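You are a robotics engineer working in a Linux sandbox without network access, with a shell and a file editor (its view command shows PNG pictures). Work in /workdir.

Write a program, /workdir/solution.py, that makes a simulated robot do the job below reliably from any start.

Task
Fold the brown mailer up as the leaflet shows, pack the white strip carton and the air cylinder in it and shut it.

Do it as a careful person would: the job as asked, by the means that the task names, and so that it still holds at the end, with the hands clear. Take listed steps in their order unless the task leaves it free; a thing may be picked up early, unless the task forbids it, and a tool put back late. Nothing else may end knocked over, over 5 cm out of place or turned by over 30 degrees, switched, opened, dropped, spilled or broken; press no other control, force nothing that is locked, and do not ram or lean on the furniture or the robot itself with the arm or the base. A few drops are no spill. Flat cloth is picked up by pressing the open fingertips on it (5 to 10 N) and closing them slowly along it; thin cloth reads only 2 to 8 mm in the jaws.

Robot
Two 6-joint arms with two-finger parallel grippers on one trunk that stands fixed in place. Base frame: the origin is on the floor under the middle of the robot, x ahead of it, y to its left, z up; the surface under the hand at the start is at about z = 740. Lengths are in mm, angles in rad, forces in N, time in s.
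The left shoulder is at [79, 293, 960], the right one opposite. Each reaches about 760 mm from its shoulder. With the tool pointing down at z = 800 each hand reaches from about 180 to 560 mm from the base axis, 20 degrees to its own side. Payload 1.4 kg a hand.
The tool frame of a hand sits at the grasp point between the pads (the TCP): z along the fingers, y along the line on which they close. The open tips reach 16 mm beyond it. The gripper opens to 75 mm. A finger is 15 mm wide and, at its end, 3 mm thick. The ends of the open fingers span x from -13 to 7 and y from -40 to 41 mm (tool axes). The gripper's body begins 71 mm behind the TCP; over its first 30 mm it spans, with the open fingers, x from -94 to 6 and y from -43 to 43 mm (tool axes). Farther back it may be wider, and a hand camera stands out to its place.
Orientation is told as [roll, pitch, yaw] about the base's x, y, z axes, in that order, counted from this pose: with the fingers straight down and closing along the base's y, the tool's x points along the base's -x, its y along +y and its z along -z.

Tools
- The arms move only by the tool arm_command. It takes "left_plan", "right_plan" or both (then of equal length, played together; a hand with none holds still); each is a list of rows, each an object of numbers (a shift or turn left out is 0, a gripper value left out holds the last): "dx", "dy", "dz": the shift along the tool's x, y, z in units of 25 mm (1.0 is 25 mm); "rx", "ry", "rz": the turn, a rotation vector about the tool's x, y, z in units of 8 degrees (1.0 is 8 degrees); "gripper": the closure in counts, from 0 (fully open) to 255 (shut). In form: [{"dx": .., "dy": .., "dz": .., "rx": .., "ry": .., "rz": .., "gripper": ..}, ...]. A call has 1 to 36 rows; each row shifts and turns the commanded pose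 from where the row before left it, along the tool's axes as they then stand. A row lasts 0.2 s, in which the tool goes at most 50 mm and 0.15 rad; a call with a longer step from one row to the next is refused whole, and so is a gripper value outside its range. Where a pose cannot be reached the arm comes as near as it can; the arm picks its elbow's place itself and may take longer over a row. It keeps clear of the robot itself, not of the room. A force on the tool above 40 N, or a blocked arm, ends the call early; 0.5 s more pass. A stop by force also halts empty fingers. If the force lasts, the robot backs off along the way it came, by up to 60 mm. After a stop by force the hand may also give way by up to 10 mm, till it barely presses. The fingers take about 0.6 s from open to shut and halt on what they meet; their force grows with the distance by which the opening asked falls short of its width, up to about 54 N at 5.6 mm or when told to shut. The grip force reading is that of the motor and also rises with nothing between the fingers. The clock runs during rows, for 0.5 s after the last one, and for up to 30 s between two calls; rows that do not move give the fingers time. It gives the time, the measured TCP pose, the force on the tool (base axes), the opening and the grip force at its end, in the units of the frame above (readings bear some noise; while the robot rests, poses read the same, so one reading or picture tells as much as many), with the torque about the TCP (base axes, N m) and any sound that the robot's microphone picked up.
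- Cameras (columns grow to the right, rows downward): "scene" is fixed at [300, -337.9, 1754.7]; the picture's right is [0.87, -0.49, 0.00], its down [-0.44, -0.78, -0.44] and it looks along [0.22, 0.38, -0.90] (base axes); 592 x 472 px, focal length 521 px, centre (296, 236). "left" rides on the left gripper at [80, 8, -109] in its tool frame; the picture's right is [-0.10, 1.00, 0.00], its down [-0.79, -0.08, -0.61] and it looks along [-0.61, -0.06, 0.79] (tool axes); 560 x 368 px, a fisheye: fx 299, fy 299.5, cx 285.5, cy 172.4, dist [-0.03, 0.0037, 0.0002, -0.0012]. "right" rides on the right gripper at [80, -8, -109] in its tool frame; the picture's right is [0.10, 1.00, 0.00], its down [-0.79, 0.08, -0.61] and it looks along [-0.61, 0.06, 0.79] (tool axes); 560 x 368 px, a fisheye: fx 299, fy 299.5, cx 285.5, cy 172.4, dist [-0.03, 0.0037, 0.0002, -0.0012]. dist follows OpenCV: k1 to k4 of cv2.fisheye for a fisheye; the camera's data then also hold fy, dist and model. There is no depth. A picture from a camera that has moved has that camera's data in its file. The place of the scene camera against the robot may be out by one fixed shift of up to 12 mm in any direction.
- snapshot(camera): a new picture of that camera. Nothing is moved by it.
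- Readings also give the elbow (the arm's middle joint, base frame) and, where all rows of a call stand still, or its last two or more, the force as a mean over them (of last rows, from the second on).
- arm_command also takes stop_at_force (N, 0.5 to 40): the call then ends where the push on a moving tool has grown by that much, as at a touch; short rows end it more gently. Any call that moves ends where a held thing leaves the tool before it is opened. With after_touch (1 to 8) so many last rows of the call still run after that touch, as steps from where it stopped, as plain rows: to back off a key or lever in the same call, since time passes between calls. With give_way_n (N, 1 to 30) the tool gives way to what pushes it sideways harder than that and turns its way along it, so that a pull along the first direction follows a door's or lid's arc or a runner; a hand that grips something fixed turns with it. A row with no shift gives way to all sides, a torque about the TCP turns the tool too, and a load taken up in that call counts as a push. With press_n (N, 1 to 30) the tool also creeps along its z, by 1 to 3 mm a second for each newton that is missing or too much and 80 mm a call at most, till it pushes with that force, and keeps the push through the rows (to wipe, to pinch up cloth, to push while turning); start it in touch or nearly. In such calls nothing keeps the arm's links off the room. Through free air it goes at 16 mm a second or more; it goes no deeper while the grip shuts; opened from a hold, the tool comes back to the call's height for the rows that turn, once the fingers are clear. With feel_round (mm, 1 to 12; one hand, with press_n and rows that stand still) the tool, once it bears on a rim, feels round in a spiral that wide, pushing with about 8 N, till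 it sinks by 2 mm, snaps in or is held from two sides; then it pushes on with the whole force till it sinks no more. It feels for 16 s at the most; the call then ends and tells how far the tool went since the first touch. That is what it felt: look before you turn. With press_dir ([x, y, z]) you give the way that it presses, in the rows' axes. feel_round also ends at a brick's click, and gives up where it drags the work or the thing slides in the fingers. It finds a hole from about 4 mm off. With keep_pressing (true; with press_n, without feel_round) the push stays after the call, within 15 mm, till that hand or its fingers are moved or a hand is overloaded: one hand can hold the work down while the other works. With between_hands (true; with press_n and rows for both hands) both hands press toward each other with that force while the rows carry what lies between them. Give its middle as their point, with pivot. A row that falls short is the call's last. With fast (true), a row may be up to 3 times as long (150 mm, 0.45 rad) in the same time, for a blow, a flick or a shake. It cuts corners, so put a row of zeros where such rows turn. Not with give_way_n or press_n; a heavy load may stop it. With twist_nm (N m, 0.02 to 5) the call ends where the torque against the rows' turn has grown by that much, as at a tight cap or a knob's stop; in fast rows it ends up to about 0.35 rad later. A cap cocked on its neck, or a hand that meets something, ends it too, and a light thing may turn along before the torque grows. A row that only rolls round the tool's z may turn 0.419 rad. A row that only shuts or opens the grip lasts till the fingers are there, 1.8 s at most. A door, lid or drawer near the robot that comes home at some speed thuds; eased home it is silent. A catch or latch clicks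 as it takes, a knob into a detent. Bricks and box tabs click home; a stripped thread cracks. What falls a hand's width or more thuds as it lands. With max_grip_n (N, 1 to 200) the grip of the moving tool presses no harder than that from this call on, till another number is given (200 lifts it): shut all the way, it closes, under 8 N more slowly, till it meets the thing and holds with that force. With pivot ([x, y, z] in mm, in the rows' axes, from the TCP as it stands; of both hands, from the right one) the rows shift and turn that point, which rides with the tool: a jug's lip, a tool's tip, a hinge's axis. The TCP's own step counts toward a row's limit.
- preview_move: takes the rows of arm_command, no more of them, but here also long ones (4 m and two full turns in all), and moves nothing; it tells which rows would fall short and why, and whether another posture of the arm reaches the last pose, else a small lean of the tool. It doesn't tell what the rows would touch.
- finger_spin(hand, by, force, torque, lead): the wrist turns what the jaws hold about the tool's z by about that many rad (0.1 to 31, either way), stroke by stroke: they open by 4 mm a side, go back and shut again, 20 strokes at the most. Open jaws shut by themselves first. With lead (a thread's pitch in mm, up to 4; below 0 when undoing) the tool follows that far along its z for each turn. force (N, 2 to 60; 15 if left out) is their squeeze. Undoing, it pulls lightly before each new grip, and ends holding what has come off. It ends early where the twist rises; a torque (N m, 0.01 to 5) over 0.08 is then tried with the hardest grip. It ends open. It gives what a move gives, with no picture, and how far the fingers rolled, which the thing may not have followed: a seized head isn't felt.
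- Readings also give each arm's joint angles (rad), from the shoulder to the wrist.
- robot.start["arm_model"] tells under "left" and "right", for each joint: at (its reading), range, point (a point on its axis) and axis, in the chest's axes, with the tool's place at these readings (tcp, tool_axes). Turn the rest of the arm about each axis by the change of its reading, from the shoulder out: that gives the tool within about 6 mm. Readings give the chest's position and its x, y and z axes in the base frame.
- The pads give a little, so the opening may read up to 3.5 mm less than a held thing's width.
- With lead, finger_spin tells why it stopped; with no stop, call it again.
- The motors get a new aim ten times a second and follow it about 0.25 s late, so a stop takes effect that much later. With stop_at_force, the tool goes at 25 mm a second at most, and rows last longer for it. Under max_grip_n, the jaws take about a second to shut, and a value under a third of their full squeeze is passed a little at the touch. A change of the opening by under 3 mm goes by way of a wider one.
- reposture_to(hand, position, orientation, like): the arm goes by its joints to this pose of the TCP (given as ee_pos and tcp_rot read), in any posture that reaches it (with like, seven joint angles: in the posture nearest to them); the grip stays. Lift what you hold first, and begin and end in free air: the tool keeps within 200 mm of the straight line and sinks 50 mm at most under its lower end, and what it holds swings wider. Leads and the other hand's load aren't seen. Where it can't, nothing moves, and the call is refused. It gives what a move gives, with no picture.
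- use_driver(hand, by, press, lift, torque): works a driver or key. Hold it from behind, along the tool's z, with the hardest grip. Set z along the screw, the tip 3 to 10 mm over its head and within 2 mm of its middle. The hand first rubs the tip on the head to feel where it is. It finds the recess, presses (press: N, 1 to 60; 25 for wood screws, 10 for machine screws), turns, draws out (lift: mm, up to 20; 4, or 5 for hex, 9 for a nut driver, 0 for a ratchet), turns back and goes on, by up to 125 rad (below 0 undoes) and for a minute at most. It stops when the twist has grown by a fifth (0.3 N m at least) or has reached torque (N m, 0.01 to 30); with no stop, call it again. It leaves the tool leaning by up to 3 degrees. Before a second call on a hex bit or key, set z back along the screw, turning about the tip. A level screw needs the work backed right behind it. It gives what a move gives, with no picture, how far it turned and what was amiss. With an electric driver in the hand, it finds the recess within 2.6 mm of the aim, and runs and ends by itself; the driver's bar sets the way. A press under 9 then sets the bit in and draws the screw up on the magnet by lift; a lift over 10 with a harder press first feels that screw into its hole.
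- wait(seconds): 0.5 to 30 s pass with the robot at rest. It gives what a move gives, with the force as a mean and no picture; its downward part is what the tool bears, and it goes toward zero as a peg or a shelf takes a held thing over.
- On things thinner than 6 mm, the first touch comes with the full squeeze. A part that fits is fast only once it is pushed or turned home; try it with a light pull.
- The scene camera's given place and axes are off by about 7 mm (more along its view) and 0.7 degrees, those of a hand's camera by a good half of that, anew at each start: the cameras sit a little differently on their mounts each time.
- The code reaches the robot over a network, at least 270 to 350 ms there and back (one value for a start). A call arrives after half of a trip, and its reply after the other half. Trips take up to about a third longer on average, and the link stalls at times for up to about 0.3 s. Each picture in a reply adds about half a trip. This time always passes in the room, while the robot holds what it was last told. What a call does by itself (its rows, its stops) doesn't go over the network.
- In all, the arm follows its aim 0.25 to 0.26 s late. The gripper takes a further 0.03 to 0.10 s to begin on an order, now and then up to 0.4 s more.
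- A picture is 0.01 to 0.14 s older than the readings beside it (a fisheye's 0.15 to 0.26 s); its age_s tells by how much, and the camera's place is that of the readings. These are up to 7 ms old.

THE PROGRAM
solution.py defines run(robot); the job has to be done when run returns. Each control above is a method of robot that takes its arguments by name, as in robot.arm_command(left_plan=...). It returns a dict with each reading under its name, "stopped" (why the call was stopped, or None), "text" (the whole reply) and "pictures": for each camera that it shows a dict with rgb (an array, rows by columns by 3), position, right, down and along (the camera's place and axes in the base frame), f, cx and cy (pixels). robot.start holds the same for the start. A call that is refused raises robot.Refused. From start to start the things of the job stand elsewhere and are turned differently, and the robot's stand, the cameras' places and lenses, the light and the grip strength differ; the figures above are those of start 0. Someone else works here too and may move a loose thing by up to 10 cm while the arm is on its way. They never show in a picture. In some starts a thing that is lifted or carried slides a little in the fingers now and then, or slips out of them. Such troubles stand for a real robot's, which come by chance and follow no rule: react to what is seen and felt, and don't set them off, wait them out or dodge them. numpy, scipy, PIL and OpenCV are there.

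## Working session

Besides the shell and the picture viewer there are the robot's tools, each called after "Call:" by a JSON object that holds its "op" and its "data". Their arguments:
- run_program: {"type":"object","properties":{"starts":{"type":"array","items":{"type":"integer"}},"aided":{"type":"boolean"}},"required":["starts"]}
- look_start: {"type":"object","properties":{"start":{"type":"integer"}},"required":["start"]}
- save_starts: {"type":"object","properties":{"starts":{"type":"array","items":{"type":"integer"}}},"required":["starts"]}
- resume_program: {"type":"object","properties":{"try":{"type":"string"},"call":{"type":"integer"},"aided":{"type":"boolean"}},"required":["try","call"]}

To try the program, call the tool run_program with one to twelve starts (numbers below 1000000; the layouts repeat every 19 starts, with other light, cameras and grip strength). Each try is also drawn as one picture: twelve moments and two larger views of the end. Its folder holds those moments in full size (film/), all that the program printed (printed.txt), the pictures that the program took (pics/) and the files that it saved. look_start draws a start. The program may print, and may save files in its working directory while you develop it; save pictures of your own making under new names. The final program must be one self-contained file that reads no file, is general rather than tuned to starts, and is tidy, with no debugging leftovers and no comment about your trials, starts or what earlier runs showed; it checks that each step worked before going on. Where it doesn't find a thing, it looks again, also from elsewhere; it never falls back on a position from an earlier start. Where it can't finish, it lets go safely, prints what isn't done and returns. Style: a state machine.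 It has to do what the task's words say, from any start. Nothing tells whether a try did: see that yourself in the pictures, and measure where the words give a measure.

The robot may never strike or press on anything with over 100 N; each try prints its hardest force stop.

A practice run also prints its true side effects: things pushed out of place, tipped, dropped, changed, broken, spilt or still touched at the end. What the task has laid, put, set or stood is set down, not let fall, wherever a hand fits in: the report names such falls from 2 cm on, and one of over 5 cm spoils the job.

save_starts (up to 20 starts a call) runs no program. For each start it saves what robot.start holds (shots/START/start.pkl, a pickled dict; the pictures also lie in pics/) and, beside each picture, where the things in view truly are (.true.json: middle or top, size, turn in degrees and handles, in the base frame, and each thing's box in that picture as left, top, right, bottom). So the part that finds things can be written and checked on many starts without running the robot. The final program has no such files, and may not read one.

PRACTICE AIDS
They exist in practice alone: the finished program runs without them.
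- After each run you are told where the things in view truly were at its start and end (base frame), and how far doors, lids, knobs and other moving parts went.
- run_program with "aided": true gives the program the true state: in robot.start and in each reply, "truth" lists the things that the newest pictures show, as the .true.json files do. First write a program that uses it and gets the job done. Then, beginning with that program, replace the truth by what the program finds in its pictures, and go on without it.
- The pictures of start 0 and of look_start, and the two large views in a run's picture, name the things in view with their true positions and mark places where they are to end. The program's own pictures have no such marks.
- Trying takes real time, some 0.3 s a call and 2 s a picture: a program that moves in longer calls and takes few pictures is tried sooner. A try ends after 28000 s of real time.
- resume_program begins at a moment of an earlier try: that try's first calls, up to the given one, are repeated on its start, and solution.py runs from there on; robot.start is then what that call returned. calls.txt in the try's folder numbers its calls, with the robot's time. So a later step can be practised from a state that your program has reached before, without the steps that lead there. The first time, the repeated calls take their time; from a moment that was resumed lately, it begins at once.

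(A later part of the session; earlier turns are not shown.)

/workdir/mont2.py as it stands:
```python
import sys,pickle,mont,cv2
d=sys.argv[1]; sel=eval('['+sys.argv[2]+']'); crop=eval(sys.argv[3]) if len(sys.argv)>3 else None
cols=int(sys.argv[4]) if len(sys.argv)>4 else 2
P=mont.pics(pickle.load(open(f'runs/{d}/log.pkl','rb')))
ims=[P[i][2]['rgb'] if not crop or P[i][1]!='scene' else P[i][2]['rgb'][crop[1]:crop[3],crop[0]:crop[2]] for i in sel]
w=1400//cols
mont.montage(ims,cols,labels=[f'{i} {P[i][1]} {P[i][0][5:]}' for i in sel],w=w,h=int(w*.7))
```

```bash
cd /workdir && grep -h "   item" runs/056_*/trace.txt | awk '{split($5,a,/[(,)]/); if ($3<0.78 || a[3]>4 || a[3]<-4) print}' | sort | head -40; grep -h "   item" runs/056_*/trace.txt | wc -l; grep TROUBLE runs/056_*/trace.txt | cut -c10-190
```

```text
   item carton 0.43 (524,-300,-168) err(5.7,-36.7,-4.1)
   item carton 0.62 (597,-344,-153) err(14.6,15.1,0.3)
   item carton 0.66 (536,-340,-165) err(6.8,20.4,-0.1)
   item carton 0.66 (536,-357,-163) err(9.4,21.1,1.4)
   item carton 0.67 (535,-338,-165) err(7.0,18.7,-0.1)
   item carton 0.67 (588,-318,-154) err(2.9,19.8,-0.2)
   item carton 0.67 (603,-330,-153) err(0.9,19.0,1.3)
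   item carton 0.68 (538,-353,-163) err(6.7,17.9,1.4)
   item carton 0.68 (595,-326,-153) err(3.8,19.6,0.3)
   item carton 0.69 (588,-317,-153) err(2.9,18.6,1.3)
   item carton 0.87 (626,-299,-53) err(3.0,5.2,-0.9)
   item carton 0.88 (513,-282,-74) err(5.1,-5.3,0.4)
64
start0/trace.txt:TROUBLE 298 roll_side left a move was cut short (stopped in row 1 (left hand): the held thing left the tool; the commanded pose is now the measured [('roll_side', 1
start1/trace.txt:TROUBLE 124 front_wall the mailer does not look as it should [('front_wall', 1247), ('see', 902)]
start1/trace.txt:TROUBLE 228 roll_side left a move was cut short (stopped in row 4 (left hand): the held thing left the tool; the commanded pose is now the measured [('roll_side', 1
start1/trace.txt:TROUBLE 278 roll_side left row 1 steps farther than a row can; nothing moved [('roll_side', 1400), ('latch', 1427), ('move', 865)]
start14/trace.txt:TROUBLE 120 front_wall a pose is out of the right arm's reach (row 1 (row 1: the arm would meet the robot's body; short by 30.0 mm and 0.105 ra [('front_wall', 124
start14/trace.txt:TROUBLE 137 front_wall the mailer does not look as it should [('front_wall', 1247), ('see', 902)]
start14/trace.txt:TROUBLE 289 roll_side left a move was cut short (stopped in row 4 (left hand): the held thing left the tool; the commanded pose is now the measured [('roll_side', 
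start14/trace.txt:TROUBLE 334 roll_side left a move was cut short (stopped in row 4 (left hand): the arm was blocked (hand on something outside); the commanded pose  [('roll_side', 
start15/trace.txt:TROUBLE 277 crease_side right an edge of the blank could not be lifted [('crease_side', 1358), ('take_edge', 1155)]
start15/trace.txt:TROUBLE 292 crease_side right a move was cut short (stopped in row 4 (right hand): the force on the tool passed its limit at 40 N (the readings are fr [('crease_si
start17/trace.txt:TROUBLE 5 survey the blank was not found [('survey', 940)]
start17/trace.txt:TROUBLE 8 survey the blank was not found [('survey', 940)]
start17/trace.txt:TROUBLE 11 survey the blank was not found [('survey', 940)]
start17/trace.txt:TROUBLE 14 survey the blank was not found [('survey', 940)]
start2/trace.txt:TROUBLE 64 clear_table the carton could not be picked up [('clear_table', 1056), ('transfer', 1030), ('pick', 1011)]
start3/trace.txt:TROUBLE 81 turn_blank a move was cut short (stopped in row 22 (left hand): the force on the tool passed its limit at 40 N (the readings are fr [('turn_blank', 1103)
start3/trace.txt:TROUBLE 293 roll_side left a move was cut short (stopped in row 3 (left hand): the held thing left the tool; the commanded pose is now the measured [('roll_side', 1
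start4/trace.txt:TROUBLE 230 roll_side left a move was cut short (stopped in row 1 (left hand): the held thing left the tool; the commanded pose is now the measured [('roll_side', 1
start4/trace.txt:TROUBLE 327 roll_side right a move was cut short (stopped in row 5 (right hand): the force on the tool passed its limit at 40 N (the readings are fr [('roll_side', 
start5/trace.txt:TROUBLE 131 front_wall the mailer does not look as it should [('front_wall', 1247), ('see', 902)]
start5/trace.txt:TROUBLE 283 roll_side left a move was cut short (stopped in row 6 (left hand): the held thing left the tool; the commanded pose is now the measured [('roll_side', 1
start7/trace.txt:TROUBLE 298 crease_side right an edge of the blank could not be lifted [('crease_side', 1358), ('take_edge', 1155)]
start7/trace.txt:TROUBLE 343 roll_side right a move was cut short (stopped in row 6 (right hand): the held thing left the tool; the commanded pose is now the measure [('roll_side', 
start7/trace.txt:TROUBLE 355 roll_side right a pose is out of the left arm's reach (row 1 (row 1: the arm would meet the robot's body; short by 33.0 mm and 0.0 rad)) [('roll_side', 
start7/trace.txt:TROUBLE 367 roll_side right a pose is out of the left arm's reach (row 1 (row 1: the arm would meet the robot's body; short by 33.0 mm and 0.0 rad)) [('roll_side', 
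start9/trace.txt:TROUBLE 267 crease_side right an edge of the blank could not be lifted [('crease_side', 1358), ('take_edge', 1155)]
```

```bash
cd /workdir && python3 mont2.py 056_start9 '43,45,49' '(0,0,592,472)' 3; cp pics/m.png pics/m1.png; for s in 1 5 14; do echo "## $s"; sed -n '/^== .* front_wall/,/turn_back/p' runs/056_start$s/trace.txt | grep -v 'stand_asi\|anchor' | head -22 | cut -c1-170; done
```

```text
## 1
== 116 front_wall t=287 23:30:28
117 front_wal:13 l(10,-57,17)d(-2,4,2)F(-3,-3,-1)w0 r(-142,20,18)d(0,1,4)F(1,0,0)w0
118 front_wal:14 l(10,-57,3)d(-2,5,-3)F(4,3,22)w0 M(337,-53,88.4)
119 front_wal:16 r(-110,20,9)d(-2,3,-1)F(-3,-1,-1)w0 F=15
120 front_wal:18 r(-22,20,36)d(-2,3,-2)F(-6,-0,8)w0 F=138 LFe=-5 RFe=-5
121 front_wal:19 M(337,-52,88.2) LFe=-7 RFe=-7
122 front_wal:21 r(-105,20,62)d(1,1,1)F(1,4,1)w0 F=82 LFe=-1 RFe=-1
123 see:3 #25 scene
   see 0.65 M(333,-59,86.6) err(-3.6,1.8,-1.3) sd(4.9,1.5,1.0) F=82~4/82 B=83~4/81 lid=2~5/6
124 see:3 #26 scene
   see 0.59 M(331,-64,85.2) err(-8.6,3.7,-2.7) sd(5.1,1.4,0.9) F=85~5/82 B=82~4/81 lid=3~5/6
TROUBLE 124 front_wall the mailer does not look as it should [('front_wall', 1247), ('see', 902)]
125 let_go:6 l(21,-58,48)d(1,3,-7)F(-4,-6,-1)w0 flap=-1
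126 let_go:6 r(-130,9,94)d(2,6,-2)F(1,1,-1)w0 M(337,-52,88.1) LBe=-1
133 see:3 #27 scene
   see 0.80 M(353,-4,107.9) err(-1.1,-0.2,0.2) sd(0.6,0.7,0.2) F=82~2/? B=68~1/? lid=4~2/6
== 133 front_wall t=337 23:31:18
== 133 turn_back t=337 23:31:18
## 5
== 123 front_wall t=319 23:30:46
124 front_wal:13 l(10,-52,17)d(1,3,4)F(4,5,1)w0 r(-142,25,18)d(1,1,-1)F(-0,1,-0)w0 M(340,-50,88.2) Lo=-0
125 front_wal:14 l(10,-52,3)d(0,6,-6)F(-2,-2,22)w0
126 front_wal:16 r(-111,25,5)d(-2,2,-2)F(-2,1,0)w0
127 front_wal:18 r(-22,25,36)d(-2,5,-4)F(-7,0,7)w0 M(339,-49,87.4) B=79 F=139 LFe=-7 RFe=-7
128 front_wal:19 M(339,-48,87.0) LFe=-9 RFe=-9
129 front_wal:21 r(-105,25,62)d(2,-0,0)F(1,2,-0)w0 F=82 LFe=-1 RFe=-1
130 see:3 #26 scene
   see 0.60 M(340,-49,87.0) err(-1.9,-1.8,0.1) sd(0.6,0.7,0.3) F=84~2/82 B=78~2/79 lid=7~3/7
131 see:3 #27 scene
   see 0.61 M(340,-49,87.2) err(-1.8,-2.0,0.3) sd(0.7,0.7,0.3) F=84~2/82 B=78~2/79 lid=8~3/7
TROUBLE 131 front_wall the mailer does not look as it should [('front_wall', 1247), ('see', 902)]
132 let_go:6 l(11,-50,48)d(3,1,-4)F(-0,2,-1)w0g39 flap=-1
133 let_go:6 r(-138,22,94)d(2,2,-2)F(2,2,-0)w0 M(339,-48,87.2) LBe=-1
140 see:3 #28 scene
   see 0.80 M(342,-43,89.8) err(-1.3,-1.5,-0.2) sd(0.7,0.5,0.2) F=83~1/? B=66~1/? lid=6~2/6
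== 140 front_wall t=370 23:31:36
== 140 turn_back t=370 23:31:36
## 14
== 111 front_wall t=295 23:30:37
112 front_wal:13 l(10,-77,17)d(-5,-4,9)F(4,5,0)w0 r(-142,0,18)d(-1,1,-0)F(1,0,1)w0 M(321,-94,79.7)
113 front_wal:14 l(10,-77,3)d(1,8,-6)F(8,7,25)w0 M(322,-94,79.4)
114 front_wal:16 r(-111,0,5)d(-3,0,-2)F(-4,-0,-2)w0 F=14
115 front_wal:18 r(-22,0,36)d(-63,2,6)F(-3,1,-2)w0 F=62 right hand out of reach, approached as far as the arm can: row 8 (row 8: the arm would meet the robot's body; shor
116 front_wal:18 r(-22,0,36)d(-63,2,6)F(-4,-0,-4)w0 M(322,-94,79.2) right hand out of reach, approached as far as the arm can: row 1 (row 1: the arm would meet the robot'
117 front_wal:18 r(-22,0,36)d(-63,2,6)F(-4,0,-4)w0 right hand out of reach, approached as far as the arm can: row 1 (row 1: the arm would meet the robot's body; short by 
118 front_wal:18 r(-22,0,36)d(-63,2,6)F(-3,-1,-3)w0 right hand out of reach, approached as far as the arm can: row 1 (row 1: the arm would meet the robot's body; short by
119 front_wal:18 r(-22,0,36)d(-62,1,6)F(-3,-1,-6)w0 M(322,-94,79.1) F=64 right hand out of reach, approached as far as the arm can: row 1 (row 1: the arm would meet the r
120 front_wal:18 r(-22,0,36)d(-62,1,6)F(-2,-0,-4)w0 M(322,-93,79.1) lid=-0 right hand out of reach, approached as far as the arm can: row 1 (row 1: the arm would meet the
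TROUBLE 120 front_wall a pose is out of the right arm's reach (row 1 (row 1: the arm would meet the robot's body; short by 30.0 mm and 0.105 ra [('front_wall', 1243), ('m
121 let_go:6 l(10,-77,3)d(4,4,4)F(1,0,3)w0 M(323,-89,77.1 t4 z4) F=52
122 let_go:6 r(-84,1,43)d(1,1,1)F(-4,0,-2)w0
129 see:3 #25 scene
   see 0.84 M(357,-6,100.7) err(-0.5,-0.5,0.9) sd(0.7,0.6,0.2) F=33~5/? B=65~1/?
== 129 front_wall t=334 23:31:18
130 front_wal:13 l(10,-45,17)d(-0,0,2)F(3,2,1)w0 r(-142,32,18)d(-0,1,1)F(1,1,1)w0 M(360,-11,100.6 t0 z1) B=65 F=34 LBe=-1 Lo=-1 RBe=-1
131 front_wal:14 l(10,-45,3)d(1,1,-5)F(1,1,23)w0 M(360,-11,100.6) Lo=1
132 front_wal:16 r(-106,32,22)d(-1,-0,-2)F(-1,-1,-0)w0
133 front_wal:18 r(-22,32,36)d(-2,2,-2)F(-6,0,5)w0 F=138 LFe=-6 RFe=-6
134 front_wal:19 M(360,-11,100.4) F=139 LFe=-8 RFe=-8
135 front_wal:21 r(-105,32,62)d(1,2,1)F(0,3,1)w0 F=82 LFe=-1 RFe=-1
```

View /workdir/pics/m1.png

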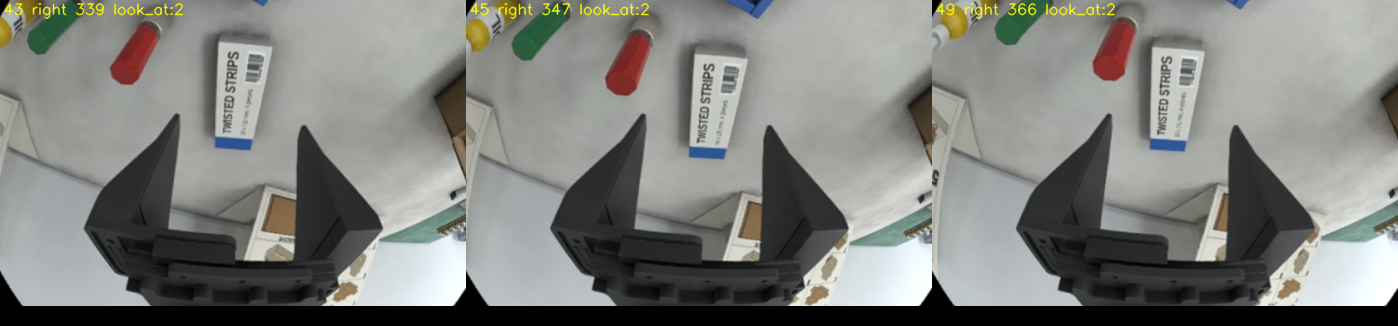

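```bash
cd /workdir && grep -H "transfer.*stopped\|transfer.*heard" runs/05[3-6]_*/trace.txt | cut -c6-200 | sed 's/the commanded pose.*heard/ heard/' | cut -c1-170; sed -n '/^== .* crease_back/,/front_wall/p' runs/056_start14/trace.txt | grep "M(" | cut -c1-130 | tail -14; python3 mont2.py 056_start17 '0' '(0,0,592,472)' 2
```

```text
053_start0/trace.txt:43 transfer:5 r(273,-233,42)d(5,15,2)F(-6,-2,-1)w15 stopped: stopped in row 8 (right hand): the held thing left the tool; the commanded pose is now t
053_start4/trace.txt:273 transfer:4 r(189,-332,92)d(-1,0,-1)F(4,1,-0)w15 stopped: stopped in row 3 (right hand): the held thing left the tool; the commanded pose is now t
055_start12/trace.txt:53 transfer:7 l(250,350,42)d(-130,-30,-1)F(-1,1,0)w0 stopped: stopped in row 1 (left hand): the held thing left the tool; the commanded pose is now 
055_start4/trace.txt:61 transfer:7 l(166,480,42)d(-191,-151,-0)F(1,-0,-1)w0 stopped: stopped in row 1 (left hand): the held thing left the tool; the commanded pose is now
056_start15/trace.txt:53 transfer:7 l(274,176,42)d(-46,-4,0)F(5,-2,-1)w0 stopped: stopped in row 8 (left hand): the held thing left the tool; the commanded pose is now th
94 pinch:3 r(-87,15,73)d(-1,2,-3)F(1,1,1)w2g56 M(340,-61,88.6 t25 z27) B=39 F=1 lid=4
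95 crease_fr:11 l(295,0,96)d(-2,1,-1)F(3,-3,-2)w50 M(340,-61,88.6 t26 z27) B=28 F=0 lid=2
96 crease_fr:14 r(-90,15,33)d(4,1,4)F(-1,-4,-0)w2g55 M(342,-60,88.6 t6 z7) F=35
97 crease_fr:17 r(-145,15,80)d(-0,0,-0)F(-0,-1,-2)w30 M(336,-56,92.2 t25 z25) B=26 F=14 Ro=0
98 pin_from_:4 r(-35,15,115)d(-0,1,-0)F(-2,3,-1)w0 M(336,-55,92.2 t26 z27)
99 pin_from_:5 r(-20,15,17)d(1,-1,1)F(1,-1,0)w0 M(335,-53,92.8)
   see 0.87 M(332,-49,93.0) err(-1.0,-1.0,0.4) sd(0.5,0.9,0.2) F=14~6/14 B=29~5/26 lid=-4~6/2
102 back_wall:9 l(121,10,30)d(10,-40,22)F(13,-3,9)w0 M(326,-85,84.5) B=30 flap=-1 F=13 lid=4 Ro=1
103 back_wall:11 l(21,10,37)d(-28,1,3)F(6,4,4)w0 M(322,-94,79.9) B=127 lid=2
104 back_wall:12 M(322,-94,79.7) B=126
   see 0.98 M(319,-88,79.9) err(0.6,-1.5,0.4) sd(1.1,0.6,0.3) F=14~6/13 B=71~2/69
107 back_wall:9 l(121,10,30)d(-0,-2,0)F(1,-2,1)w0 M(322,-93,79.5)
109 back_wall:12 M(322,-93,79.7) B=137 LBe=-4 RBe=-4
   see 0.98 M(319,-89,79.9) err(-0.6,-1.6,0.4) sd(1.1,0.6,0.2) F=14~6/13 B=79~2/78
```

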